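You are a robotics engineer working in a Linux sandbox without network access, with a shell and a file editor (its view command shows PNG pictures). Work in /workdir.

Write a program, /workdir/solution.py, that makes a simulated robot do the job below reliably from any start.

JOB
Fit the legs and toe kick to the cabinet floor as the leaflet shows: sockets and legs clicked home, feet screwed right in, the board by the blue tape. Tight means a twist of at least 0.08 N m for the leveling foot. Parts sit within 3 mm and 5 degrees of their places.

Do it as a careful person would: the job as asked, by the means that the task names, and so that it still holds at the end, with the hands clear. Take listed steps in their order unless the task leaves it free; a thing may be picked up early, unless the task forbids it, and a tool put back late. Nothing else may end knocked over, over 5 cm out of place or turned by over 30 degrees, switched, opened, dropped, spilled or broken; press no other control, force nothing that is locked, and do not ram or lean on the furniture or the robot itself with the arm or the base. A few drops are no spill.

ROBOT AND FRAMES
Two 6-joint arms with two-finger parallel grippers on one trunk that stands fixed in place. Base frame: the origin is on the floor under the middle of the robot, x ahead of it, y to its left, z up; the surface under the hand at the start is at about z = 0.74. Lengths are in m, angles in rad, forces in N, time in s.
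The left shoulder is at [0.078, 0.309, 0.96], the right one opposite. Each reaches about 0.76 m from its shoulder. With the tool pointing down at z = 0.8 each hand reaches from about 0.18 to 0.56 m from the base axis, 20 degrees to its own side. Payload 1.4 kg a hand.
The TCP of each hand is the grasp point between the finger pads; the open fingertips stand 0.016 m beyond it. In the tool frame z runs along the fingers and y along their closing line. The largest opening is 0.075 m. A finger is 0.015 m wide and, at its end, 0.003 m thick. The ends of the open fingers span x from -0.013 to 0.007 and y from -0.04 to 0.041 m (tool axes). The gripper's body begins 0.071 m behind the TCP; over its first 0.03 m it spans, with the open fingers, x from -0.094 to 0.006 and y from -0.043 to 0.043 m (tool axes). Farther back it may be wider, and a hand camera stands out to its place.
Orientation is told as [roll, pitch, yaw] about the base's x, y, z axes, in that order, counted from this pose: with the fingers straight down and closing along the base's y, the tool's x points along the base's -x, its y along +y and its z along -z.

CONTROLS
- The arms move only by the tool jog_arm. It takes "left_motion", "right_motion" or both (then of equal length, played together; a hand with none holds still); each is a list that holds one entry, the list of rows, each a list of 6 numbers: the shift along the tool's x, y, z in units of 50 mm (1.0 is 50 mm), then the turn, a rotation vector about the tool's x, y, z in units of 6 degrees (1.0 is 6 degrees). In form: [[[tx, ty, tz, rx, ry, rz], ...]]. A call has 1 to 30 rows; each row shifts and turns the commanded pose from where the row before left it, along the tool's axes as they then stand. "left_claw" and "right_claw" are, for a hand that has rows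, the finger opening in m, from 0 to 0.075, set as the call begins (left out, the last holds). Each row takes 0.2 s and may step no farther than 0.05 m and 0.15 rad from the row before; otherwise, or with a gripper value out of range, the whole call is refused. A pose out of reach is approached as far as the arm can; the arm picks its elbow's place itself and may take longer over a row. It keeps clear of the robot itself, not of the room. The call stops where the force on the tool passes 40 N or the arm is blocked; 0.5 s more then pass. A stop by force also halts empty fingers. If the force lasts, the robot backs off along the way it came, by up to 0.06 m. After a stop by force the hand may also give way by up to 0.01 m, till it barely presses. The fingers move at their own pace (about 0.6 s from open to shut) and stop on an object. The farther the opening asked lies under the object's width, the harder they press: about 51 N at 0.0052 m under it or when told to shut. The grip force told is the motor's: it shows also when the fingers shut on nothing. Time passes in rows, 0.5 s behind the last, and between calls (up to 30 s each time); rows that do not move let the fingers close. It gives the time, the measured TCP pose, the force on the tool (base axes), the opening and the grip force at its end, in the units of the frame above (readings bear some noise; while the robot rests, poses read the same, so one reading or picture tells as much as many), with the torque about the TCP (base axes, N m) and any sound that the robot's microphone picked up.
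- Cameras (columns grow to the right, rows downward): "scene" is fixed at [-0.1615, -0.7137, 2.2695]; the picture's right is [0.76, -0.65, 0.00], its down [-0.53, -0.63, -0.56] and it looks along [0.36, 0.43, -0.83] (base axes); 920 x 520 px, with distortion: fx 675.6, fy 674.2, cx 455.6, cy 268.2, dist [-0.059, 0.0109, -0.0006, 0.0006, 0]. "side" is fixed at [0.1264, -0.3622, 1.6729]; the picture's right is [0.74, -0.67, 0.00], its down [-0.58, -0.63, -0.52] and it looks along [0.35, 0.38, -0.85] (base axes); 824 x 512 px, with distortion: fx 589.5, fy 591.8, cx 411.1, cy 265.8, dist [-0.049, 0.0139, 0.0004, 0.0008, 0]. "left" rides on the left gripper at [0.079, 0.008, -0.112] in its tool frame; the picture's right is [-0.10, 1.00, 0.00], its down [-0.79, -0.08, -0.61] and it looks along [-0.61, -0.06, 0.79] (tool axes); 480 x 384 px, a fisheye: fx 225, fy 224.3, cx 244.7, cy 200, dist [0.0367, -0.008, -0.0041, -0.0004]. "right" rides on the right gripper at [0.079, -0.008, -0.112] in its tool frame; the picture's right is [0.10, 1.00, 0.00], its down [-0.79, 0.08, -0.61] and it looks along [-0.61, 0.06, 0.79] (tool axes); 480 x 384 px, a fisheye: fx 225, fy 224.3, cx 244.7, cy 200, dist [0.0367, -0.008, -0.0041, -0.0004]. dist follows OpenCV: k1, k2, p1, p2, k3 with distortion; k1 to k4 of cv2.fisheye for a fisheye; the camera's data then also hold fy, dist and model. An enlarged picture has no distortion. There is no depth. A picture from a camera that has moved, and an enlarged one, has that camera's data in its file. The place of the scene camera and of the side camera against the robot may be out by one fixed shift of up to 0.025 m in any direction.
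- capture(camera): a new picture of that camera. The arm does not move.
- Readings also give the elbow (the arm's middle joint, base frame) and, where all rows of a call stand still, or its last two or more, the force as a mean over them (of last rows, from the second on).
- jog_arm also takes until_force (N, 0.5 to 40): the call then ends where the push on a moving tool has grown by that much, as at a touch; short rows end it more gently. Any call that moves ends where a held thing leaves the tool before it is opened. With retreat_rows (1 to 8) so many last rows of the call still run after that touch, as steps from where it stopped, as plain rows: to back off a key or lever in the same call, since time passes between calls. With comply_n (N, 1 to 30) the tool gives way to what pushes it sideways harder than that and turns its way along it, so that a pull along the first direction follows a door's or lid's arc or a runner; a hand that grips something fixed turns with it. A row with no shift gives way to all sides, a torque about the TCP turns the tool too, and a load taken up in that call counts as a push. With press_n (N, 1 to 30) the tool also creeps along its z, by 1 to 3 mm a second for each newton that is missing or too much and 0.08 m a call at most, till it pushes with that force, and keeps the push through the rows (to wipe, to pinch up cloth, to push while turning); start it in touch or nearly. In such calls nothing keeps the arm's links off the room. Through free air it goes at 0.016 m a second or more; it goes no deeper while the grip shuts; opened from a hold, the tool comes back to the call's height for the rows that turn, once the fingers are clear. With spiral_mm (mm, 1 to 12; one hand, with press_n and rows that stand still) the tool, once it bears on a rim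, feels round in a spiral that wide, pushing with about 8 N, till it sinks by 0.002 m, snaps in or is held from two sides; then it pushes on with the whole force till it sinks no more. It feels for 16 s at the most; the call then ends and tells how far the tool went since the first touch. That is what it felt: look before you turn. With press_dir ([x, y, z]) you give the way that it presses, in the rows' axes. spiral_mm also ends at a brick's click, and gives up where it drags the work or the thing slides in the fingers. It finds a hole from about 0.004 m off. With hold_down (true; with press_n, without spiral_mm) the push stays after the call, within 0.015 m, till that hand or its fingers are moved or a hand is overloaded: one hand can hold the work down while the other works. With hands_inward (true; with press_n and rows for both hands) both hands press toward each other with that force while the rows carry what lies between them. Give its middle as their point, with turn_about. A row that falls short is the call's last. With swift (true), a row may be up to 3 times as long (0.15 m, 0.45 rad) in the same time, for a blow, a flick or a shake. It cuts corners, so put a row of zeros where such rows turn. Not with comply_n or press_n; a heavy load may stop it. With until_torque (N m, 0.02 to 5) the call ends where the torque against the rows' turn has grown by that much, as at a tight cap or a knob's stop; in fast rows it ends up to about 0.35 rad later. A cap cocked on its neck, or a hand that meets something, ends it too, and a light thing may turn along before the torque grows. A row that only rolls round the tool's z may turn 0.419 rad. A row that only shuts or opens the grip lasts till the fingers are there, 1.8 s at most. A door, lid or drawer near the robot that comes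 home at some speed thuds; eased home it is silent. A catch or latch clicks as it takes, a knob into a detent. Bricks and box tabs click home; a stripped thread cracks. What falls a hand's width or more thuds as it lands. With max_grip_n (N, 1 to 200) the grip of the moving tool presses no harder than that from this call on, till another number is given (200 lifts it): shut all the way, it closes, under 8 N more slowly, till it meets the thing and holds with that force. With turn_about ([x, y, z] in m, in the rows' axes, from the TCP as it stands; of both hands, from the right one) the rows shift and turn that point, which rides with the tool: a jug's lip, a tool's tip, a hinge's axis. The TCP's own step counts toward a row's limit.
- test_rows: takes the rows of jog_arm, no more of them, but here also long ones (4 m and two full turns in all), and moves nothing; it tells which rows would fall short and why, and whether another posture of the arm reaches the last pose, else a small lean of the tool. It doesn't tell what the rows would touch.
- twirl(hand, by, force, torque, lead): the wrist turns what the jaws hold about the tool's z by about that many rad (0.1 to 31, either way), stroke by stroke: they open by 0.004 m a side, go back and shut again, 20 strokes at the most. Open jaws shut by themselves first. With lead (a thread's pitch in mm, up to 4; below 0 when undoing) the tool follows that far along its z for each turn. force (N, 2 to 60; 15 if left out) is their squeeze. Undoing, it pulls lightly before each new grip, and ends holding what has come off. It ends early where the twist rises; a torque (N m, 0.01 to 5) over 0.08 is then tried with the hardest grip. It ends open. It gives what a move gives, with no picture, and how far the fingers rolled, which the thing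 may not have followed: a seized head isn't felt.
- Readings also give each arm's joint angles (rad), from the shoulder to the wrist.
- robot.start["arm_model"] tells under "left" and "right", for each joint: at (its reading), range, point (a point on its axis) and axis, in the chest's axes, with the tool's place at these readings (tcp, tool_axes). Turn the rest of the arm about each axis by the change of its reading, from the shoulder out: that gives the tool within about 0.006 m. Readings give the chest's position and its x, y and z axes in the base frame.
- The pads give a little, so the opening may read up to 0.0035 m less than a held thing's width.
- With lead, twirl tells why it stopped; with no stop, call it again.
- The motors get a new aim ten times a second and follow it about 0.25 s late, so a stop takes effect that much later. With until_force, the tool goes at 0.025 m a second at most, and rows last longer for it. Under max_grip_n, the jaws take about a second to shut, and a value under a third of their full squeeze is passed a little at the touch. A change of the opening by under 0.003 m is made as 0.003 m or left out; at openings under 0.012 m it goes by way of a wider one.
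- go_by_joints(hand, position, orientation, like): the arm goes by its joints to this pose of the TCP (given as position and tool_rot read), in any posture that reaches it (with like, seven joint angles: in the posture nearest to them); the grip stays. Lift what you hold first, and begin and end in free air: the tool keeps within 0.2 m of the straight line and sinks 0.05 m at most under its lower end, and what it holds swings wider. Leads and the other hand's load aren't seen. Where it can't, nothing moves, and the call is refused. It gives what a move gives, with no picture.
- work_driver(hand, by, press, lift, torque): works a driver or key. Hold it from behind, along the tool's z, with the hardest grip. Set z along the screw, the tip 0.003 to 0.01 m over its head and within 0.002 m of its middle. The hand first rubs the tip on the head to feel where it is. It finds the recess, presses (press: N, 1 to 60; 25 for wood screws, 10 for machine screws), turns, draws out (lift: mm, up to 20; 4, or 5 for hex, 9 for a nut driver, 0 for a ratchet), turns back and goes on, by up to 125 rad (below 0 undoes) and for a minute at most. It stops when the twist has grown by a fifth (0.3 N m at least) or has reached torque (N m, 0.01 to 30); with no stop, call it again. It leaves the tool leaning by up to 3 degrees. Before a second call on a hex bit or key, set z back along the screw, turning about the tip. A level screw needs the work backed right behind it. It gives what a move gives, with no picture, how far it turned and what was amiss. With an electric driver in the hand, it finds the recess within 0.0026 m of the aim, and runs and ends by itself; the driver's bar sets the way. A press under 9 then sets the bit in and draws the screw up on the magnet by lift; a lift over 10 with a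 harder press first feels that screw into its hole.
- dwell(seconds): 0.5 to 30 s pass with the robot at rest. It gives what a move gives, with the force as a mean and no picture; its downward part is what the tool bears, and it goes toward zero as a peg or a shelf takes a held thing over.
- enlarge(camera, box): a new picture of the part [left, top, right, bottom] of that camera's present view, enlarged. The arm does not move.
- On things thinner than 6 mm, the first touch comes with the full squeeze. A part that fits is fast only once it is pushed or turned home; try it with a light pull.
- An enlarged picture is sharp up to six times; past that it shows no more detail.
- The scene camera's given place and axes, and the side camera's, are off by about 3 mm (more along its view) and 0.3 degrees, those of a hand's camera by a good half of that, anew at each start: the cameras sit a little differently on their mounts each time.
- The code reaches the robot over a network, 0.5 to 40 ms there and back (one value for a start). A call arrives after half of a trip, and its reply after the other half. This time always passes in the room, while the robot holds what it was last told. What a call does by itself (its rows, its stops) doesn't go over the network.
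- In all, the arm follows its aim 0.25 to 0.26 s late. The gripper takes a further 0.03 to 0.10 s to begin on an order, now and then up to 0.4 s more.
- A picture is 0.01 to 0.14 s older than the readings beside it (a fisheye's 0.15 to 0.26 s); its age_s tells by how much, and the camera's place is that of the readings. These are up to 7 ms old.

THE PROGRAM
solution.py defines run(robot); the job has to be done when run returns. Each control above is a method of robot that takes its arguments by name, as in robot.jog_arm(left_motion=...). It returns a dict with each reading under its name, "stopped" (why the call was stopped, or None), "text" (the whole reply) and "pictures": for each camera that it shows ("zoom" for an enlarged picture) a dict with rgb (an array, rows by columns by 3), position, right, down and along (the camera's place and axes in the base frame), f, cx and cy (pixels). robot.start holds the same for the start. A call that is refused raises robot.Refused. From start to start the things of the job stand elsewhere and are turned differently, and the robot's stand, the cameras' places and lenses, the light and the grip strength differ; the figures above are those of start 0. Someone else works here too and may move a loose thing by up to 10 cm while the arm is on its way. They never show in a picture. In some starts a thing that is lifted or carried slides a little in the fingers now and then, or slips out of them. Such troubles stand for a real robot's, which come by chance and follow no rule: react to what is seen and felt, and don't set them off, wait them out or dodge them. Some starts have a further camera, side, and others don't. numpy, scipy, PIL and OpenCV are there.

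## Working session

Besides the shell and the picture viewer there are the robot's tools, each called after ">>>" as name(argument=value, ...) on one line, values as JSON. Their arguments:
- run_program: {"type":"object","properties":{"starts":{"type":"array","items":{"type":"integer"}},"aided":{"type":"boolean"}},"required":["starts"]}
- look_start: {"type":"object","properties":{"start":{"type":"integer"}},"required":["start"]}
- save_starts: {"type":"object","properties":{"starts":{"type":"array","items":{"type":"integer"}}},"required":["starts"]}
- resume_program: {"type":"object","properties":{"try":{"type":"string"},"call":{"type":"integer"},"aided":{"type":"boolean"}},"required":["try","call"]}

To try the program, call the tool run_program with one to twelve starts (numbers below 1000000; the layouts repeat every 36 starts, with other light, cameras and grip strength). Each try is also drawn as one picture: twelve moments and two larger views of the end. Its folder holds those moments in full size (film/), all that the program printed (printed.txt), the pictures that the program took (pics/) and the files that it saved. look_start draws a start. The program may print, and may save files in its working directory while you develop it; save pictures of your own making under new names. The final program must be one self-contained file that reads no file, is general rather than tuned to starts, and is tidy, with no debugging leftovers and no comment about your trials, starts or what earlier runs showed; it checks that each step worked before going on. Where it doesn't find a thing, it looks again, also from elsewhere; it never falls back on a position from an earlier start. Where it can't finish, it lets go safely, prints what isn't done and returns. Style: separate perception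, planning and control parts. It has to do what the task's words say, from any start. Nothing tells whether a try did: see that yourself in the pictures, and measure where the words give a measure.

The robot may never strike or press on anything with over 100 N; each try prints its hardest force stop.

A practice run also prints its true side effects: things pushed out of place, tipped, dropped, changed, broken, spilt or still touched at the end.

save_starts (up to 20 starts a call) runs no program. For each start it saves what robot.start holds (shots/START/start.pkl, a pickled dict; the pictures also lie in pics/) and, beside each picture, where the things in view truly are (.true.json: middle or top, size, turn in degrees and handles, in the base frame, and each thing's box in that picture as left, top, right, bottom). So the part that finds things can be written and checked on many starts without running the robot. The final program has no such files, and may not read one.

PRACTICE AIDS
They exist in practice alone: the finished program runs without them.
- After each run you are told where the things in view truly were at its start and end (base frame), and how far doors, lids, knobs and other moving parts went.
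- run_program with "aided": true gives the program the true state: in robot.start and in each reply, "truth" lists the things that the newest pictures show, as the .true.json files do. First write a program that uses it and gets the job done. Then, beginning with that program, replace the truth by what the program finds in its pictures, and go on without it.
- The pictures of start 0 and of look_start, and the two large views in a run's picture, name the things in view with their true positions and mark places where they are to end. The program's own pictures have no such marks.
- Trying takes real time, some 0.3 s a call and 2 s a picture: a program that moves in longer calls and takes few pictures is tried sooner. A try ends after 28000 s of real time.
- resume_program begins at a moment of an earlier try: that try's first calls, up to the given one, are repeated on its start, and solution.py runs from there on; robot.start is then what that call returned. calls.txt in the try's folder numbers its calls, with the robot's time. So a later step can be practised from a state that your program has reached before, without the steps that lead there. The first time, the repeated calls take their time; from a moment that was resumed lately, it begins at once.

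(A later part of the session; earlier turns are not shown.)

```bash
cd /workdir; cat src/c_plan.py
```

```text
# ======================================================================================
# Planning
# ======================================================================================

SLACK = 0.08  # joint travel kept in reserve
HOVER = 30 * MM  # height from which a part is approached
CAMERA = np.array([79, 0, -112]) * MM  # about where the hand's camera sits in the tool frame


def grasp_pose(height, pitch, depth, spin=0.0):
    """The tool's pose in a part's frame when the pads touch it at that height, depth past the TCP."""
    return turn("z", spin) @ shift(0, 0, height) @ turn("y", -pitch) @ FINGERS_DOWN @ shift(1 * MM, 0, -depth)


class Grasps:
    """The ways to hold a shape. poses[hold, spin] is the tool's pose in the shape's frame.

    A hold fixes the band that is gripped and the pitch of the fingers against the shape's axis. A band is given by
    its height, its width, the depth of the pads' touch (all in millimetres) and an extra cost. A round shape may be
    taken and set down at any spin about its axis; for another, the spin is part of the hold.
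    """

    def __init__(self, shape, bands, pitches):
        holds = list(itertools.product(bands, pitches))
        poses = np.array([grasp_pose(height * MM, pitch * DEG, depth * MM, SPINS) for (height, _, depth, _), pitch in holds])
        widths, costs = np.array([(width * MM, extra) for (_, width, _, extra), _ in holds]).T
        if not shape.round:
            poses, costs, widths = poses.reshape(-1, 1, 4, 4), costs.repeat(len(SPINS)), widths.repeat(len(SPINS))
        free = []
        for pose, width in zip(poses[:, 0], widths):
            balls = hand_balls(width + 6 * MM)
            free.append((shape.distance(apply(pose, balls[:, :3])) - balls[:, 3]).min() > 1.5 * MM)
        self.poses, self.costs, self.widths = poses[free], costs[free], widths[free]
        self.blind = unit(place_of(self.poses[:, 0] @ shift(*CAMERA)) - shape.middle)[:, 2] > np.cos(15 * DEG)  # it hides its own place


SPINS = np.arange(0, 360, 15) * DEG
PITCHES = [-50, -40, -30, -20, -10, 0, 10, 20, 28, 36, 44, 50, 55, 59, 64]
SIDEWAYS = [-135, -120, -105, -90, -75, -60, 70, 80, 90, 105, 120, 130, 140, 150]
GRASPS = {
    SOCKET: Grasps(SOCKET, [(33, 42, 6, 0), (36, 42, 9, 0.3), (16, 54, 10, 5)], PITCHES + SIDEWAYS + [180]),
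    FOOT: Grasps(FOOT, [(31.5, 50.5, 5, 0), (33, 50.5, 11, 1.5), (12, 22, 10, 5)], PITCHES + SIDEWAYS + [180]),
    LEG: Grasps(LEG, [(66, 32, 7, 0), (54, 32, 7, 0.1), (36, 32, 7, 0.3)], PITCHES + SIDEWAYS),
    CLIP: Grasps(CLIP, [(14, 51, 7, 0), (15, 51, 11, 1.5)], PITCHES),
}
STAGES = [(x, y) for x in (-100, -50, 0, 50, 100) for y in (-85, -20, 45)] + [(-165, 0), (165, 0)]
WIDE_STAGES = [(-60, -45), (60, -45), (-60, 35), (60, 35)]
BORES = {CLIP: (21.5 * MM, 18 * MM), SOCKET: (16.4 * MM, 43 * MM), FOOT: (15.7 * MM, 38 * MM), LEG: (11.5 * MM, 80 * MM)}
HANDLING = 4.0  # cost of setting a part down and taking it again


def squared(thing):
    """The pose of a thing; a round one that is not upright is spun so that its y axis is level."""
    axis = thing.pose[:3, 2]
    if not thing.shape.round or abs(axis[2]) > 0.97:
        return thing.pose
    return shift(*place_of(thing.pose)) @ turn("z", np.arctan2(axis[1], axis[0])) @ turn("y", np.arccos(axis[2]))


def spun_like(pose, model):
    """The pose, spun about its z axis to come as near as it can to the model's orientation."""
    result = moved(model, np.r_[0, 0, 0, turn_between(model[:3, 2], pose[:3, 2])])
    result[:3, 3] = place_of(pose)
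    return result


@dataclass
class Load:
    """A thing in the hand, with its pose in the tool frame."""
    thing: Thing
    seat: np.ndarray
    width: float


@dataclass
class Move:
    """One hand takes a thing by a grasp and brings it to the goal: its home, or else a stage on the way."""
    cost: float
    arm: object
    thing: Thing
    grasp: np.ndarray
    width: float
    goal: np.ndarray
    final: bool


def opening_for(width, tight=False):
    return min(WIDEST, width + (10 if tight else 20) * MM)


PARKED = np.array([-1.0, -0.15, 1.8, 1.25, np.pi / 2, 0.0])


def link_balls(linkage, joints):
    """Centres and radii of balls along the forearm and the wrist."""
    places = linkage.joint_places(joints)
    shares = np.array([(1, 0, 0), (0.75, 0.25, 0), (0.5, 0.5, 0), (0.25, 0.75, 0), (0, 1, 0), (0, 0, 1)])
    return shares @ places, np.full(len(shares), 42 * MM)


class Planner:
    def __init__(self, world, arms):
        self.world, self.arms = world, arms
        self.random = np.random.default_rng(1)

    def clearance(self, arm, joints, opening, without=(), load=None, limit=40 * MM, alone=False):
        """For each row of joints, the least gap between the arm, with its load, and everything else.

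        If it is to work alone, the other arm is thought to be parked.
        """
        tools = arm.linkage.true_pose(joints)
        balls = hand_balls(opening)
        balls[len(FINGER_BALLS) * 2:, 3] += 4 * MM
        if load:
            edges = load.thing.shape.edges[:, :3]
            balls = np.vstack([balls, np.pad(apply(load.seat, edges[::1 + len(edges) // 150]), ((0, 0), (0, 1)))])
        links, link_radii = link_balls(arm.linkage, joints)
        points = np.concatenate([apply(tools, balls[:, :3]), links], 1)
        radii = np.broadcast_to(np.r_[balls[:, 3], link_radii], points.shape[:2])
        heights = points[..., 2] - radii
        gaps = np.clip(heights - self.world.ground, np.minimum(heights - TABLE_Z, 3 * MM), limit)
        low, high = points.min((0, 1)), points.max((0, 1))
        for thing in self.world.things(without):
            corners = apply(thing.pose, thing.shape.corners)
            start, end = corners.min(0) - limit - 45 * MM, corners.max(0) + limit + 45 * MM
            if (start < high).all() and (end > low).all():
                near = ((points > start) & (points < end)).all(-1)
                gap = thing.shape.distance(apply(inverse(thing.pose), points[near])) - radii[near]
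                gaps[near] = np.minimum(gaps[near], gap)
        gaps = gaps.min(1)
        hand = slice(2 * len(FINGER_BALLS) - 1, -len(link_radii))
        for other in self.arms:
            joints_now = joints if other is arm else (PARKED if alone and not other.load else other.joints)[None]
            elbow, base = other.linkage.joint_places(joints_now)[:, :1], other.linkage.base
            bodies = base - [0, 0, 0.05] + np.linspace(0, 1, 5)[:, None] * (elbow - base + [0, 0, 0.05])
            if other is not arm:
                other_hand = apply(other.linkage.true_pose(joints_now), np.vstack([BODY_BALLS[[1, 10, 12, 14, 19], :3], np.zeros(3)]))
                bodies = np.concatenate([bodies, link_balls(other.linkage, joints_now)[0], other_hand], 1)
            mine = hand if other is arm else slice(hand.start, None)
            distances = np.linalg.norm(points[:, mine, None] - bodies[:, None], axis=-1) - radii[:, mine, None]
            gaps = np.minimum(gaps, distances.min((1, 2)) - 50 * MM)
        return gaps

    def pose_costs(self, arm, tools, opening, rise, without=(), reserve=1.0):
        """Cost of having the tool at each pose and going straight up from it; infinite where that can't be.

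        A plan keeps the whole reserve of joint travel and room; a move that is under way may use some of it up.
        """
        joints = arm.linkage.read_joints(np.stack([tools, shift(0, 0, rise / 2) @ tools, shift(0, 0, rise) @ tools]))
        room = arm.linkage.slack(joints).min(0)
        costs, able = np.full(room.shape, np.inf), (room > reserve * SLACK) & (tools[..., 2, 2] < -0.3)
        if able.any():
            joints = joints[:, able]
            gaps = self.clearance(arm, joints.reshape(-1, 6), opening, without, limit=12 * MM, alone=True).reshape(3, -1).min(0)
            bend = joints[..., 2].min(0) - Linkage.BEND
            lean = np.arccos(-tools[able][:, 2, 2].clip(-1, 1))
            awkward = (6 * np.maximum(0.35 - room[able], 0) ** 2 + 4 * np.maximum(0.7 - bend, 0) ** 2 + 80 * np.maximum(0.45 - bend, 0) ** 2
                       + 0.1 * joints[0, :, 5] ** 2 + 0.5 * (joints[0, :, 4] - np.pi / 2) ** 2 + (lean / (40 * DEG)) ** 2)
            costs[able] = np.where(gaps > (3 * reserve - 1.5) * MM, awkward + ((12 * MM - gaps) / (6 * MM)) ** 2, np.inf)
        return costs

    def roomy_costs(self, arm, tools, width, rise, without=(), reserve=1.0):
        """Costs of tool poses round a thing of that width, and the opening that goes with each."""
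        openings = np.array([opening_for(width), opening_for(width, tight=True)])
        costs = np.array([self.pose_costs(arm, tools, opening, rise, without, reserve) for opening in openings])
        costs[1] += 1.5
        return costs.min(0), openings[costs.argmin(0)]

    def grasp_costs(self, arm, thing, pose, rise, tight=False):
        """Cost of each hold and spin on the thing, were it at the pose."""
        grasps = GRASPS[thing.shape]
        costs = np.full(grasps.poses.shape[:2], np.inf)
        for width in np.unique(grasps.widths):
            rows = grasps.widths == width
            tools = pose @ grasps.poses[rows]
            costs[rows] = (self.roomy_costs(arm, tools, width, rise, [thing])[0] if tight else
                           self.pose_costs(arm, tools, opening_for(width), rise, [thing]))
        return costs

    def stages(self, thing, lying=False):
        """Free poses on the panel in which a part can be set down."""
        shape, poses = thing.shape, []
        tilts = [tilt for tilt in shape.tilts if 1 < tilt < 2] if lying else [0.0]
        yaws = np.arange(0, 360, 30 if lying else 360 if shape.round else 45) * DEG
        for spot, tilt, yaw in itertools.product(WIDE_STAGES if lying else STAGES, tilts, yaws):
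            pose = shape.resting(apply(self.world.panel.pose, np.r_[spot, 0] * MM), PANEL_Z, tilt, yaw)
            points = apply(pose, shape.corners)
            if all(other.shape.distance(apply(inverse(other.pose), points)).min() > 20 * MM
                   for other in self.world.things([thing, self.world.panel])):
                poses.append(pose)
        return poses

    def next_move(self, things, home, shuffle=0.0):
        """The first move on the cheapest way of one of the things to the home pose, by up to three stages; None if there is none.

        Costs are shaken by the shuffle, so that another way is tried after a setback.
        """
        grasps, sample_part = GRASPS[things[0].shape], things[0]

        def table(thing, pose, rise, tight=False):
            costs = np.array([self.grasp_costs(arm, thing, pose, rise, tight) for arm in self.arms])
            return costs + shuffle * (self.random.random(costs.shape) + self.random.random(costs.shape[:2] + (1,)))

        takes = np.array([table(thing, squared(thing), HOVER, True) for thing in things]) + grasps.costs[:, None]
        goals = [home]
        puts = [table(sample_part, home, DEPTH[sample_part.shape] + 20 * MM, True).min(-1) + grasps.blind * DEPTH[sample_part.shape] / (15 * MM)]
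        ahead = [1.5 * puts[0]]
        for lying in (False, True):
            if (takes.min(-1)[:, None] + ahead).min() < HANDLING * (1.5 + lying):
                break
            stages = self.stages(sample_part, lying)
            goals += stages
            puts += [table(sample_part, pose, HOVER).min(-1) + lying for pose in stages]
            ahead = np.array([1.5 * puts[0]] + [np.inf + put for put in puts[1:]])
            for _ in range(3):
                onward = (np.array(puts) + grasps.costs + ahead.min(0)).min((1, 2))
                ahead[1:] = (np.array(puts) + HANDLING + onward[:, None, None])[1:]
        totals = takes + np.min(ahead, 0)[..., None]
        if np.isinf(totals.min()):
            return None
        which, side, hold, spin = np.unravel_index(totals.argmin(), totals.shape)
        goal = np.array(ahead)[:, side, hold].argmin()
        things[which].pose = squared(things[which])
        return Move(totals.min(), self.arms[side], things[which], grasps.poses[hold, spin], grasps.widths[hold], goals[goal], goal == 0)

    def spin_for(self, arm, goal, rise):
        """The goal pose of the arm's load, spun as suits the arm best, and the opening with which to let go there."""
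        load = arm.load
        goals = goal @ turn("z", np.arange(0, 360, 5 if load.thing.shape.round else 360) * DEG)
        costs, openings = self.roomy_costs(arm, goals @ inverse(load.seat), load.width, rise, reserve=0.0)
        if np.isinf(costs.min()):
            raise Setback(f"the {load.thing.shape.name} sits awry in the hand")
        return goals[costs.argmin()], openings[costs.argmin()]

    def resting_place(self, arm):
        """The stage on which the arm can best set its load down."""
        load, spins = arm.load, turn("z", SPINS if arm.load.thing.shape.round else np.zeros(1))
        for lying in (False, True):
            stages = self.stages(load.thing, lying)
            costs = [self.roomy_costs(arm, stage @ spins @ inverse(load.seat), load.width, 22 * MM, reserve=0.3)[0].min()
                     for stage in stages]
            if np.isfinite(costs).any():
                return stages[np.argmin(costs)]
        raise Setback(f"there is no place to set the {load.thing.shape.name} down")

    def stroke(self, foot):
        """The arm, the grasp at the start and the angle of the longest clockwise stroke on a fitted foot."""
        step, best = 5 * DEG, (-np.inf,)
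        spins = -np.arange(0, 4 * np.pi - 1e-6, step)
        for arm, pitch in itertools.product(self.arms, np.arange(-20, 41, 5) * DEG):
            grasps = grasp_pose(31.5 * MM, pitch, 5 * MM, spins[:len(spins) // 2])
            costs = np.tile(self.pose_costs(arm, foot.pose @ grasps, opening_for(FOOT_WIDTH), 12 * MM, [foot]), 2)
            for first, count in itertools.product(range(len(grasps)), range(7, 38, 3)):
                merit = 2.5 * np.log(count - 1) - costs[first:first + count].mean() - 0.5 * costs[first:first + count].max()
                if merit > best[0]:
                    best = merit, arm, grasps[first], (count - 1) * step
        if len(best) == 1:
            raise Setback("no hand can turn the foot")
        return best[1:]

    def rake(self, things):
        """A thing, an arm, the pose in which its shut fingers hook that thing, and the shift that draws it nearer."""
        best = (np.inf,)
        for thing, arm in itertools.product(things, self.arms):
            bearing = np.arctan2(*(thing.middle - arm.linkage.base)[1::-1])
            for heading in bearing + np.array([0, -15, 15, -30, 30]) * DEG:
                outward, axis = np.array([np.cos(heading), np.sin(heading), 0]), thing.pose[:3, 2]
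                if abs(axis[2]) > 0.8 and thing.shape in BORES:
                    radius, height = BORES[thing.shape]
                    hooks = [apply(thing.pose, height * UP) - radius * outward]
                else:
                    across = unit(np.cross(axis, UP)) * np.sign(np.cross(axis, UP) @ outward)
                    hooks = [thing.middle + along * MM * axis + 16 * MM * unit(0.7 * across + UP) for along in (-25, 0, 25)]
                tools = np.array([shift(*hook) @ turn("z", heading) @ turn("y", -pitch * DEG) @ FINGERS_DOWN
                                  @ shift(-6 * MM, 0, -5 * MM) @ turn("z", roll * DEG) for hook, pitch, roll in
                                  itertools.product(hooks, (40, 48, 54, 60, 66), (-90, -60, -30, 0, 30, 60, 90))])
                for length in (70 * MM, 50 * MM, 30 * MM):
                    draw = shift(*-length * outward)
                    points = np.vstack([apply(shift(*-share * length * outward) @ thing.pose, thing.shape.corners) for share in (0.5, 1)])
                    gap = min(other.shape.distance(apply(inverse(other.pose), points)).min() for other in self.world.things([thing]))
                    costs = (sum(self.pose_costs(arm, poses, 0.0, 25 * MM, [thing]) for poses in (tools, draw @ tools))
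                             + 300 * max(8 * MM - gap, 0) - 30 * length + 4 * abs(heading - bearing) + self.random.random(len(tools)))
                    if costs.min() < best[0]:
                        best = costs.min(), thing, arm, tools[costs.argmin()], -length * outward
        if len(best) == 1:
            raise Setback(f"a {things[0].shape.name} is out of reach")
        return best[1:]

    def board_move(self, board, home):
        """The board's move, and the skewed grasp with which it is first taken.

        Far out, the fingers can't stand parallel to the board: it is pinched askew and swings into line as it rises.
        """
        best, contact = (np.inf,), shift(0, 0, 70 * MM)
        skews, leans = np.arange(-36, 37, 4) * DEG, np.arange(-5, 5.1, 1) * DEG
        for arm, along, spin, pitch in itertools.product(self.arms, np.arange(-120, 121, 30) * MM, (0, np.pi), np.arange(-40, 61, 10) * DEG):
            grasp = shift(along, 0, 0) @ grasp_pose(70 * MM, pitch, 4 * MM, spin)
            puts = self.pose_costs(arm, home @ turn("x", leans) @ grasp, 30 * MM, DEPTH[BOARD] + 8 * MM, [board]) + (leans / (2.5 * DEG)) ** 2
            if np.isfinite(puts.min()):
                pinches = contact @ turn("x", skews) @ inverse(contact) @ grasp
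                takes = self.pose_costs(arm, board.pose @ pinches, 60 * MM, 30 * MM, [board]) + (skews / (16 * DEG)) ** 2
                cost = puts.min() + takes.min() + (along / (50 * MM)) ** 2 + self.random.random() / 2
                if cost < best[0]:
                    goal = home @ turn("x", leans[puts.argmin()])
                    best = cost, Move(cost, arm, board, grasp, 12 * MM, goal, True), pinches[takes.argmin()]
        if len(best) == 1:
            raise Setback("no way was found to bring the board to its place")
        return best[1:]

    @staticmethod
    def above(arm, tool, rise):
        """The tool's pose, raised by as much of the rise as the arm can."""
        poses = shift(0, 0, np.linspace(0, rise, 12)) @ tool
        slack = arm.linkage.slack(arm.linkage.read_joints(poses))
        return poses[np.flatnonzero(slack >= min(SLACK / 2, slack[0]))[-1]]

    def route(self, arm, goal, opening):
        """Joint angles along a free way from where the arm is to the goal's joint angles, with the gaps on it."""
        linkage, start = arm.linkage, arm.joints

        def lifted(joints, rise, pull):
            pose = linkage.forward(joints)
            inward = unit((linkage.base - place_of(pose)) * [1, 1, 0])
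            for extra in np.arange(0, 0.13, 0.02):
                result = linkage.backward(shift(*(rise * UP + (pull + extra) * inward)) @ pose)
                if linkage.slack(result) > min(SLACK, linkage.slack(joints)):
                    return result
            return joints

        def weigh(vias):
            corners = np.array([start, *vias, goal])
            way = np.vstack([np.linspace(a, b, 2 + int(np.abs(b - a).max() / 0.06 + 60 * np.linalg.norm(
                place_of(linkage.forward(a)) - place_of(linkage.forward(b)))), endpoint=False) for a, b in zip(corners, corners[1:])] + [goal])
            gaps = self.clearance(arm, way, opening, load=arm.load)
            steps = np.linalg.norm(twist_between(linkage.forward(way[:-1]), linkage.forward(way[1:])) * [1, 1, 1, 0.12, 0.12, 0.12], axis=1)
            tight = min(gaps[0] - 1.5 * MM, gaps[-1] - 1.5 * MM, 5 * MM) - gaps.min()
            return steps @ (1 + ((40 * MM - gaps[1:]) / (9 * MM)) ** 2) + (tight > 0) * (20 + 1000 * tight), way, gaps

        ways = [weigh([])]
        if ways[0][2].min() < 35 * MM:
            lifts = [(0.04, 0), (0.08, 0), (0.13, 0), (0.08, 0.06), (0.16, 0.1)]
            ends = [[lifted(joints, *lift) for lift in lifts] for joints in (start, goal)]
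            ways += [weigh([a, b]) for a, b in zip(*ends)] + [weigh([a]) for a in ends[0][:3] + ends[1][:3]]
            for _ in range(60):
                if min(way[0] for way in ways) < 20:
                    break
                a, b = (end[self.random.integers(len(lifts))] for end in ends)
                middle = np.clip((a + b) / 2 + self.random.normal(0, 0.35, 6), Linkage.LOW + SLACK, Linkage.HIGH - SLACK)
                ways.append(weigh([a, middle, b]))
        cost, way, gaps = min(ways, key=lambda way: way[0])
        if cost > 30:
            raise Setback(f"the {arm.side} arm has no free way")
        return way, gaps

    def viewpoint(self, arm, point, distance, bearing=0.0, slant=25 * DEG, roll=0.0, hiders=(), alone=True):
        """Joint angles from which the hand's camera shows the point clear of the fingers and of the hiders.

        The sight should run outward from the shoulder, turned by the bearing and slanted from the vertical.
        """
        outward = np.arctan2(*(point - arm.linkage.base)[1::-1])
        wishes = np.array([bearing, slant, roll, distance])
        offsets = np.array(list(itertools.product(np.arange(-60, 61, 15) * DEG, np.arange(-24, 49, 8) * DEG,
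                                                  np.arange(-40, 41, 20) * DEG, distance * np.array([-0.3, -0.15, 0, 0.15, 0.3, 0.5]))))
        bearings, slants, rolls, distances = (wishes + offsets).T
        cameras = (shift(*point) @ turn("z", outward + bearings) @ turn("y", -slants) @ FINGERS_DOWN @ turn("z", np.pi / 2 + rolls)
                   @ shift(0, 0, -distances) @ turn("x", -22 * DEG))
        joints = arm.linkage.read_joints(cameras @ inverse(arm.mount))
        costs = ((offsets / [45 * DEG, 20 * DEG, 40 * DEG, 0.25 * distance]) ** 2).sum(1)
        for thing in hiders:
            local = inverse(thing.pose)
            costs += 10 * (thing.shape.entry(apply(local, point), (place_of(cameras) - point) @ thing.pose[:3, :3], -10 * MM) < 1)
        able = np.flatnonzero(arm.linkage.slack(joints) > 1.5 * SLACK)
        able = able[np.argsort(costs[able])[:150]]
        if len(able):
            gaps = self.clearance(arm, joints[able], WIDEST, load=arm.load, alone=alone)
            if gaps.max() > 25 * MM:
                best = able[np.argmax(gaps > 25 * MM)]
                return costs[best], joints[best]
        return np.inf, None
```

```bash
cd /workdir; cat src/b_see.py
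```

```text
# ======================================================================================
# Perception
# ======================================================================================


def picture_pose(picture):
    """The pose of a picture's camera, as the robot reads it."""
    pose = shift(*picture["position"])
    pose[:3, :3] = Rotation.from_matrix(np.c_[picture["right"], picture["down"], picture["along"]]).as_matrix()
    return pose


class View:
    """A picture from a hand camera; mount is the camera's pose in the tool frame."""

    def __init__(self, picture, linkage, mount, opening):
        self.linkage, self.mount = linkage, mount
        self.joints = linkage.backward(picture_pose(picture) @ inverse(mount))
        self.rgb = np.asarray(picture["rgb"], np.float32)
        self.log = np.log(self.rgb + 10)
        self.focal = np.array([picture["f"], picture.get("fy") or picture["f"]])
        self.centre = np.array([picture["cx"], picture["cy"]])
        self.fisheye = picture["dist"] if picture.get("model") == "fisheye" else None
        self.size = np.array(self.rgb.shape[1::-1])
        self.update_pose()
        self.open = self._open_pixels(opening)

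    def update_pose(self):
        self.pose = self.linkage.camera_pose(self.joints, self.mount)
        self.eye = place_of(self.pose)

    def _bent(self, angle):
        return angle * np.polyval([*self.fisheye[::-1], 1.0], angle ** 2)

    def pixels_of(self, local):
        if self.fisheye is None:
            return self.centre + self.focal * local[..., :2] / np.maximum(local[..., 2:], 1e-3)
        off_axis = np.hypot(local[..., 0], local[..., 1]) + 1e-12
        angle = np.minimum(np.arctan2(off_axis, local[..., 2]), 1.5)
        return self.centre + self.focal * local[..., :2] * (self._bent(angle) / off_axis)[..., None]

    def project(self, points):
        return self.pixels_of((points - self.eye) @ self.pose[:3, :3])

    def on_plane(self, pixels, height):
        """Where the rays of these pixels meet a level plane."""
        flat = (np.asarray(pixels, float) - self.centre) / self.focal
        if self.fisheye is not None:
            angles = np.linspace(0, 1.5, 150)
            flat = unit(flat) * np.tan(np.interp(np.linalg.norm(flat, axis=-1, keepdims=True), self._bent(angles), angles))
        rays = np.concatenate([flat, np.ones_like(flat[..., :1])], -1) @ self.pose[:3, :3].T
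        return self.eye + rays * (height - self.eye[2]) / np.minimum(rays[..., 2:], -1e-3)

    def scale(self, point):
        """Pixels per metre at a point."""
        return self.focal[0] / np.linalg.norm(point - self.eye)

    def fill(self, mask, pixels, value):
        hull = cv2.convexHull(np.clip(pixels, -4000, 4000).round().astype(np.int32))
        cv2.fillConvexPoly(mask, hull, value)

    def _open_pixels(self, opening):
        """Mask of the pixels that show neither the robot's hand nor the rim of the lens."""
        mask = np.zeros(self.rgb.shape[:2], np.uint8)
        mask[3:-3, 3:-3] = 1
        if self.fisheye is not None:
            mask &= cv2.circle(np.zeros_like(mask), tuple(int(c) for c in self.centre), int(1.1 * self.focal[0]), 1, -1)
        bodies = [HAND_BODY.corners()]
        for side, outline in itertools.product((-1, 1), (FINGER[:4], FINGER[2:6], FINGER[4:])):
            x, z, thickness = outline.T
            bodies.append(np.vstack([np.c_[x, side * (opening / 2 + out), z] for out in (0 * x, thickness)]))
        for corners in bodies:
            padded = (corners[:, None] + 2.5 * MM * np.vstack([np.eye(3), -np.eye(3)])).reshape(-1, 3)
            spans = (corners[:, None] + corners[None]).reshape(-1, 3) / 2
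            self.fill(mask, self.pixels_of(apply(inverse(self.mount), np.vstack([padded, spans]))), 0)
        return mask.astype(np.float32)

    def shows(self, points, others=(), tint=None):
        """Which points are in the picture, not hidden by the hand or the others, and not seen against that tint."""
        seen = sample(self.open, self.project(points)) > 0.5
        rays = points - self.eye
        for thing in others:
            if np.linalg.norm(np.cross(unit(rays), thing.middle - self.eye), axis=1).min(initial=1) < 1.1 * thing.shape.radius:
                entry = thing.shape.entry(apply(inverse(thing.pose), self.eye), rays @ thing.pose[:3, :3], -1 * MM)
                seen &= entry > (9.0 if np.array_equal(thing.shape.tint, tint) else 0.985)
        return seen

    def cover(self, mask, thing, value):
        for solid in thing.shape.solids:
            self.fill(mask, self.project(apply(thing.pose, solid.corners())), value)


def sample(image, pixels):
    """Image values at an array of pixel places; zero outside the image."""
    grid = pixels.reshape(-1, pixels.shape[-2] if pixels.ndim > 1 else 1, 2).astype(np.float32)
    if grid.size == 0:
        return np.zeros(pixels.shape[:-1] + image.shape[2:])
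    return cv2.remap(image, grid, None, cv2.INTER_LINEAR).reshape(pixels.shape[:-1] + image.shape[2:])


class Outline:
    """The edges of a shape that a view should show, and how they move in it when the shape moves."""

    def __init__(self, view, shape, pose, others=()):
        eye = apply(inverse(pose), view.eye)
        edges = np.vstack([shape.edges] + [self._flanks(solid, eye, shape.spacing) for solid in shape.solids if solid.round])
        rays = edges[:, :3] - eye
        seen = np.ones(len(edges), bool) if shape.flat else shape.entry(eye, rays, 0.3 * MM) > 1
        seen &= np.linalg.norm(np.cross(edges[:, 3:], unit(rays)), axis=1) > 0.2
        self.expected = np.count_nonzero(seen)
        seen &= view.shows(apply(pose, edges[:, :3]), others, shape.tint)
        edges, rays = edges[seen], rays[seen]
        across = np.cross(edges[:, 3:], UP) if shape.flat else unit(np.cross(edges[:, 3:], rays))
        if shape.flat:
            self.border = np.ones(len(edges), bool)
        else:
            ahead, behind = (np.isfinite(shape.entry(eye, rays + side * 1.2 * MM * across)) for side in (1, -1))
            self.border = ahead != behind
            across[ahead & ~behind] *= -1
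        self.view, self.shape = view, shape
        self.points, self.tangents, self.across = edges[:, :3], edges[:, 3:], across
        self.move_to(pose)

    @staticmethod
    def _flanks(solid, eye, spacing):
        """The two lines along which the sight grazes a cylinder."""
        radius, (bottom, top) = solid.half[0] / MM, (solid.middle[2] + np.array([-1, 1]) * solid.half[2]) / MM
        spread = np.arccos(min(1.0, solid.half[0] / (np.hypot(*eye[:2]) + 1e-9)))
        feet = [radius * np.array([np.cos(a), np.sin(a)]) for a in np.arctan2(eye[1], eye[0]) + np.array([-spread, spread])]
        return np.vstack([line((*foot, bottom), (*foot, top), spacing) for foot in feet])[:None if spread > 0.2 else 0]

    def move_to(self, pose):
        """Project the edges anew; flow tells how their pixels follow a twist about the shape's middle."""
        points, rotation = apply(pose, self.points), pose[:3, :3]
        self.pixels = self.view.project(points)
        slope = np.stack([self.view.project(points + 1e-5 * axis) - self.pixels for axis in np.eye(3)], -1) / 1e-5
        tangents = unit(np.einsum("nij,nj->ni", slope, self.tangents @ rotation.T))
        self.normals = tangents[:, ::-1] * [1, -1]
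        self.normals *= np.sign(np.einsum("ni,nij,nj->n", self.normals, slope, self.across @ rotation.T))[:, None]
        levers = points - apply(pose, self.shape.middle)
        self.flow = np.concatenate([slope, np.cross(levers[:, None], slope)], -1)
        self.normal_flow = np.einsum("ni,nij->nj", self.normals, self.flow)


@dataclass
class Sighting:
    pose: np.ndarray
    covariance: np.ndarray
    match: float  # share of the edges in view, or of the border alone, that the picture bears out
    detail: float  # that share of all those edges
    in_view: float  # share of the edges that nothing hides

    def good(self, match=0.55, in_view=0.25):
        return self.match >= match and self.in_view >= in_view


def doubt(millimetres, degrees, frame=np.eye(4)):
    """Covariance of a twist from its standard deviations along and about a frame's axes."""
    axes = np.kron(np.eye(2), frame[:3, :3])
    sizes = np.r_[np.broadcast_to(millimetres, 3) * MM, np.broadcast_to(degrees, 3) * DEG]
    return axes @ np.diag(sizes ** 2) @ axes.T


def search(view, shape, pose, covariance, others=(), rounds=7, count=500):
    """Coarse pose: draw poses round the guess and close in on those whose border has the most contrast."""
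    outline = Outline(view, shape, pose, others)
    if np.count_nonzero(outline.border) < 10:
        return pose, 0.0
    random = np.random.default_rng(0)
    tinted = view.log @ shape.tint
    scale = view.scale(apply(pose, shape.middle))
    information, spread, total, best = inverse(covariance), 2.0 * covariance, np.zeros(6), 0.0
    for _ in range(rounds):
        used = np.flatnonzero(outline.border)
        used = used[::1 + len(used) // 160]
        twists = random.standard_normal((count, 6)) @ np.linalg.cholesky(spread).T
        twists[0] = 0
        reach = np.clip(0.7 * np.sqrt(np.mean((twists @ outline.normal_flow[used].T) ** 2)), 1.5, max(2.0, 1.6 * shape.spacing * MM * scale * (3 if shape.flat else 1)))
        image = cv2.blur(tinted, (2 * int(0.7 * reach) + 1,) * 2)
        pixels = outline.pixels[used] + (twists @ outline.flow[used].reshape(-1, 6).T).reshape(count, -1, 2)
        inner, outer = pixels - reach * outline.normals[used], pixels + reach * outline.normals[used]
        contrast = np.tanh(1.3 * (sample(image, inner) - sample(image, outer)))
        scores = (contrast * sample(view.open, inner) * sample(view.open, outer)).mean(1)
        order = np.argsort(0.004 * np.einsum("ni,ij,nj->n", twists + total, information, twists + total) - scores)
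        elite = twists[order[:count // 16]]
        step, best = elite[:len(elite) // 3].mean(0), scores[order[0]]
        spread = 1.3 * (elite - step).T @ (elite - step) / len(elite) + 0.04 * spread
        pose, total = moved(pose, step, apply(pose, shape.middle)), total + step
        outline.move_to(pose)
    return pose, float(best)


def find_edges(view, outline, reach):
    """Offset along each normal to the best edge within reach, and how clear that edge is."""
    steps = np.arange(-reach - 3, reach + 3.01, 0.5)
    colours = sample(view.rgb, outline.pixels[:, None] + steps[:, None] * outline.normals[:, None]) + 10
    light = colours ** 1.6
    slope = np.linalg.norm(gaussian_filter1d(light, 1.6, axis=1, order=1), axis=2)
    change = gaussian_filter1d(np.log(colours), 1.6, axis=1, order=1) * 5
    contrast = np.where(outline.border[:, None], -change @ outline.shape.tint, 1.2 * np.linalg.norm(change, axis=2))
    peaks = np.zeros(slope.shape, bool)
    peaks[:, 1:-1] = (slope[:, 1:-1] >= slope[:, :-2]) & (slope[:, 1:-1] > slope[:, 2:])
    merit = peaks * (np.abs(steps) <= reach) * np.clip(contrast, 0, 0.8) * (1 - 0.5 * (steps / reach) ** 2)
    rows, best = np.arange(len(merit)), np.clip(merit.argmax(1), 1, len(steps) - 2)
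    before, at, after = (slope[rows, best + k] for k in (-1, 0, 1))
    offsets = steps[best] + 0.25 * np.clip((before - after) / np.minimum(before - 2 * at + after, -1e-6), -1, 1)
    return offsets, np.clip((merit[rows, best] - 0.08) / 0.2, 0, 1)


def refine(view, shape, pose, guess, covariance, others=()):
    """Exact pose: fit the shape's edges to those of the picture, starting near them."""
    information = inverse(covariance)
    grain = max(0.6, 0.35 * MM * view.scale(apply(pose, shape.middle)))
    centred = shift(*shape.middle)
    for width in (4.0, 2.5, 1.6, 1.0, 1.0):
        outline = Outline(view, shape, pose, others)
        if np.count_nonzero(outline.border) < 10:
            return Sighting(guess, covariance, 0.0, 0.0, 0.0)
        offsets, clear = find_edges(view, outline, round(2 * width * grain) + 1)
        flow, strayed, twist = outline.normal_flow, twist_between(guess @ centred, pose @ centred), np.zeros(6)
        for _ in range(4):
            misses = offsets - flow @ twist
            weights = clear * np.where(outline.border, 1, 0.6) / (1 + (misses / (width * grain)) ** 2) ** 2 / grain ** 2
            normal = flow.T @ (flow * weights[:, None]) + information
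            twist = np.linalg.solve(normal, flow.T @ (weights * offsets) - information @ strayed)
        pose = moved(pose, twist, apply(pose, shape.middle))
    hits = (np.abs(offsets - flow @ twist) < 1.6 * grain) & (clear > 0.4)
    return Sighting(pose, inverse(normal), max(hits[outline.border].mean(), hits.mean()), hits.mean(), len(hits) / outline.expected)


def locate(view, shape, guess, covariance, others=()):
    """Where a thing is that should be near the guess."""
    starts = [search(view, shape, guess, covariance, others)[0], guess]
    sightings = [refine(view, shape, starts[0], guess, covariance, others)]
    if sightings[0].match < 0.85:
        starts[0] = search(view, shape, guess, 2 * covariance, others, rounds=9, count=1200)[0]
        sightings += [refine(view, shape, start, guess, covariance, others) for start in starts]
    return max(sightings, key=lambda sighting: (sighting.match + sighting.detail) * min(sighting.in_view, 0.5) ** 0.3)


def carried(lever):
    """The matrix that takes a twist about one point to the same twist about a point that lies the lever away."""
    matrix = np.eye(6)
    matrix[:3, 3:] = np.cross(np.eye(3), lever).T
    return matrix


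def pivot_doubt(lever, millimetres, degrees):
    """Covariance of a thing's twist when it may shift, and turn about a pivot from which it lies the lever away."""
    return carried(lever) @ doubt(millimetres, degrees) @ carried(lever).T


def camera_doubt(view, point, millimetres, degrees):
    """Covariance of a thing's seeming twist about a point, when the camera's own pose is in doubt."""
    return pivot_doubt(point - view.eye, millimetres, degrees)


def from_above(view, image, xs, ys, height):
    """The image laid out on a level grid, and the mask of the cells that the view shows."""
    pixels = view.project(np.stack(np.broadcast_arrays(xs[None], ys[:, None], height), -1))
    return sample(image, pixels), sample(view.open, pixels)


def guess_panel(view, count=4):
    """The likeliest poses of a bright oblong with a blue strip on it."""
    cell = 6 * MM
    xs, ys = np.arange(-0.05, 0.95, cell), np.arange(-0.6, 0.8, cell)
    log, shown = from_above(view, view.log, xs, ys, PANEL_Z)
    bright, blue = log[..., 2], log[..., 2] - log[..., 0]
    bright = np.tanh(3 * (bright - np.percentile(bright[shown > 0], 95) + 0.4)) * shown
    blue = np.tanh(3 * np.maximum(blue - np.median(blue[bright > 0.5]) - 0.2, 0)) * shown
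    grid = np.stack(np.meshgrid(*[np.arange(-48, 49) * cell] * 2, [0.0]), -1)[:, :, 0]
    found = []
    for yaw in np.arange(0, 360, 4) * DEG:
        x, y, _ = np.moveaxis(apply(turn("z", -yaw), grid), -1, 0) / MM
        outside = np.maximum(np.abs(x) - 205, np.abs(y) - 135)
        strip = (np.abs(x) < 100) & (np.abs(y - 86) < 16)
        inner, outer = (outside < 0) & (outside > -36), (outside > 0) & (outside < 36)
        score = (cv2.filter2D(bright.astype(np.float32), -1, (inner / inner.sum() - outer / outer.sum()).astype(np.float32))
                 + cv2.filter2D(blue.astype(np.float32), -1, (strip / strip.sum()).astype(np.float32)))
        row, column = np.unravel_index(score.argmax(), score.shape)
        found.append((score.max(), shift(xs[column], ys[row], PANEL_Z) @ turn("z", yaw)))
    return [pose for _, pose in sorted(found, key=lambda item: -item[0])[:3 * count:3]]


def blobs(view, shape, middle, span, known):
    """Places within span of the middle where something of a shape's colour stands out, the clearest first."""
    cell, height = 4 * MM, TABLE_Z + 22 * MM
    xs, ys = (np.arange(centre - span, centre + span, cell) for centre in middle[:2])
    unknown = np.ones(view.open.shape, np.uint8)
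    for thing in known:
        view.cover(unknown, thing, 0)
    tinted, shown = from_above(view, view.log @ shape.tint, xs, ys, height)
    weight = shown * from_above(view, cv2.erode(unknown, np.ones((5, 5))).astype(np.float32), xs, ys, height)[0]

    def mean(size):
        return cv2.GaussianBlur(tinted * weight, (0, 0), size / cell) / (cv2.GaussianBlur(weight, (0, 0), size / cell) + 0.05)

    response = (mean(13 * MM) - mean(45 * MM)) * cv2.GaussianBlur(weight, (0, 0), 8 * MM / cell)
    rows, columns = np.nonzero((response > 0.2) & (response == cv2.dilate(response, np.ones((9, 9)))))
    order = np.argsort(-response[rows, columns])
    return [np.array([xs[column], ys[row], height]) for row, column in zip(rows[order], columns[order])]


def identify(view, shapes, spot, support, others):
    """Which of the shapes rests near the spot, and how; None if none of them does."""
    found = []
    for shape in shapes:
        for tilt in shape.tilts:
            count = 1 if shape.round and abs(np.sin(tilt)) < 0.1 else 8
            unsure = camera_doubt(view, spot, 3, 0.6) + doubt((12, 12, 1), (1.5, 1.5, 18))
            guesses = [shape.resting(spot, support, tilt, k * (1 if shape is LEG else 2) * np.pi / count) for k in range(count)]
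            trials = [(*search(view, shape, guess, unsure, others, count=300 + 600 // count), guess) for guess in guesses]
            for pose, score, guess in sorted(trials, key=lambda trial: -trial[1])[:2]:
                if score > 0.35:
                    guess = moved(guess, twist_between(guess, pose) * [1, 1, 0, 0, 0, 1])
                    sighting = refine(view, shape, pose, guess, camera_doubt(view, spot, 3, 0.6) + doubt((6, 6, 1), (2, 2, 10)), others)
                    if sighting.good(0.55, 0.55) and has_colour(view, shape, sighting.pose, others):
                        likely = 0.15 * (tilt == 0) - 0.1 * (tilt > 3)
                        found.append((sighting.match + 0.5 * sighting.detail + likely, Thing(shape, sighting.pose, shape is not LEG)))
    return max(found, key=lambda item: item[0])[1] if found else None


def has_colour(view, shape, pose, others):
    """Whether the inside of a shape's outline has that shape's colour."""
    outline = Outline(view, shape, pose, others)
    pixels, across = outline.pixels[outline.border], outline.normals[outline.border] * 2 * MM * view.scale(place_of(pose))
    inner, outer = sample(view.log, pixels - across), sample(view.log, pixels + across)
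    darker = np.median((outer - inner).mean(1))
    return np.median((inner - outer) @ shape.tint) > 0.35 and (shape is not FOOT or darker < 0.65)


def tell_ends(view, leg, others):
    """Settle which way round a leg is, if the view shows whether one of its ends is open."""
    upper = apply(inverse(leg.pose), view.eye)[2] > 40 * MM
    end = (leg.pose if upper else leg.pose @ LEG_FLIPPED) @ shift(0, 0, 80 * MM)
    bore = apply(end, np.vstack([circle(radius, 0, 12)[:, :3] for radius in (3, 6, 8.5)]))
    rim = apply(end, circle(13.3, 0, 24)[:, :3])
    if unit(view.eye - place_of(end)) @ end[:3, 2] > 0.25 and view.shows(np.vstack([bore, rim]), others).mean() > 0.9:
        grey = view.log.mean(2)
        depth = np.median(sample(grey, view.project(rim))) - np.percentile(sample(grey, view.project(bore)), 30)
        if depth > 0.3 or abs(depth) < 0.12:
            leg.pose = leg.pose if upper == (depth > 0.3) else leg.pose @ LEG_FLIPPED
            leg.ends_known = True


def find_channel(view, home, others):
    """The pose of a fitted clip that may be turned any way from its home; None if its channel is hidden."""
    others, trials = [*others, Thing(CLIP_RING, home)], []
    for guess in home @ turn("z", np.arange(0, 360, 20) * DEG):
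        unsure = pivot_doubt(guess[:3, :3] @ CLIP_CHANNEL.middle, 1.0, (0.3, 0.3, 8))
        pose, score = search(view, CLIP_CHANNEL, guess, unsure, others, rounds=5, count=160)
        trials.append(((score - 0.3) * np.count_nonzero(Outline(view, CLIP_CHANNEL, pose, others).border), pose, unsure))
    _, pose, unsure = max(trials, key=lambda trial: trial[0])
    sighting = refine(view, CLIP_CHANNEL, pose, pose, unsure, others)
    return home @ turn("z", yaw_of(inverse(home) @ sighting.pose)) if sighting.good(0.6, 0.3) else None


def calibrate(panel_pose, looks):
    """Fit the arms' errors and the panel's pose to (view, sighting of the panel) pairs; returns that pose."""
    linkages = list(dict.fromkeys(view.linkage for view, _ in looks))
    seen = []
    for view, sighting in looks:
        lever = carried(place_of(sighting.pose) - place_of(view.linkage.true_pose(view.joints)))
        play = lever @ view.linkage.jacobian(view.joints) * 0.15 * DEG
        weight = inverse(np.linalg.cholesky(4 * sighting.covariance + play @ play.T + doubt(0.5, 0.05)))
        seen.append((view, inverse(view.pose) @ sighting.pose, weight))

    def panel_at(values):
        return shift(values[0], values[1], 0) @ level(panel_pose, PANEL_Z) @ turn("z", values[2])

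    def misses(values):
        for linkage, errors in zip(linkages, values[3:].reshape(len(linkages), -1)):
            linkage.errors = errors * Linkage.ERROR_SIZE
        return np.concatenate([values[3:]] + [
            weight @ twist_between(panel_at(values), view.linkage.camera_pose(view.joints, view.mount) @ local)
            for view, local, weight in seen])

    start = np.concatenate([np.zeros(3)] + [linkage.errors / Linkage.ERROR_SIZE for linkage in linkages])
    best = least_squares(misses, start, loss="soft_l1", f_scale=2.0, x_scale="jac", max_nfev=25).x
    misses(best)
    for (view, sighting), (_, local, _) in zip(looks, seen):
        view.update_pose()
        sighting.pose = view.pose @ local
    return panel_at(best)


def find_rack(panel, sockets):
    """The pose of the strip in which the sockets stand: along the line that most of them are on, beside the panel."""
    spots = [apply(inverse(panel.pose), thing.middle)[:2] for thing in sockets if lean_of(thing.pose) < 0.1]
    best = 0, None
    for first, second in itertools.permutations([spot for spot in spots if abs(spot[0]) < 0.3], 2):
        along = unit(second - first)
        votes = sum(abs((spot - first) @ [along[1], -along[0]]) < 4 * MM for spot in spots)
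        if along[1] > np.cos(9 * DEG) and votes > best[0]:
            middle = first + along * (25 * MM - first[1])
            best = votes, level(panel.pose @ shift(*middle) @ turn("z", -np.arcsin(along[0])), TABLE_Z)
    return best[1]
```

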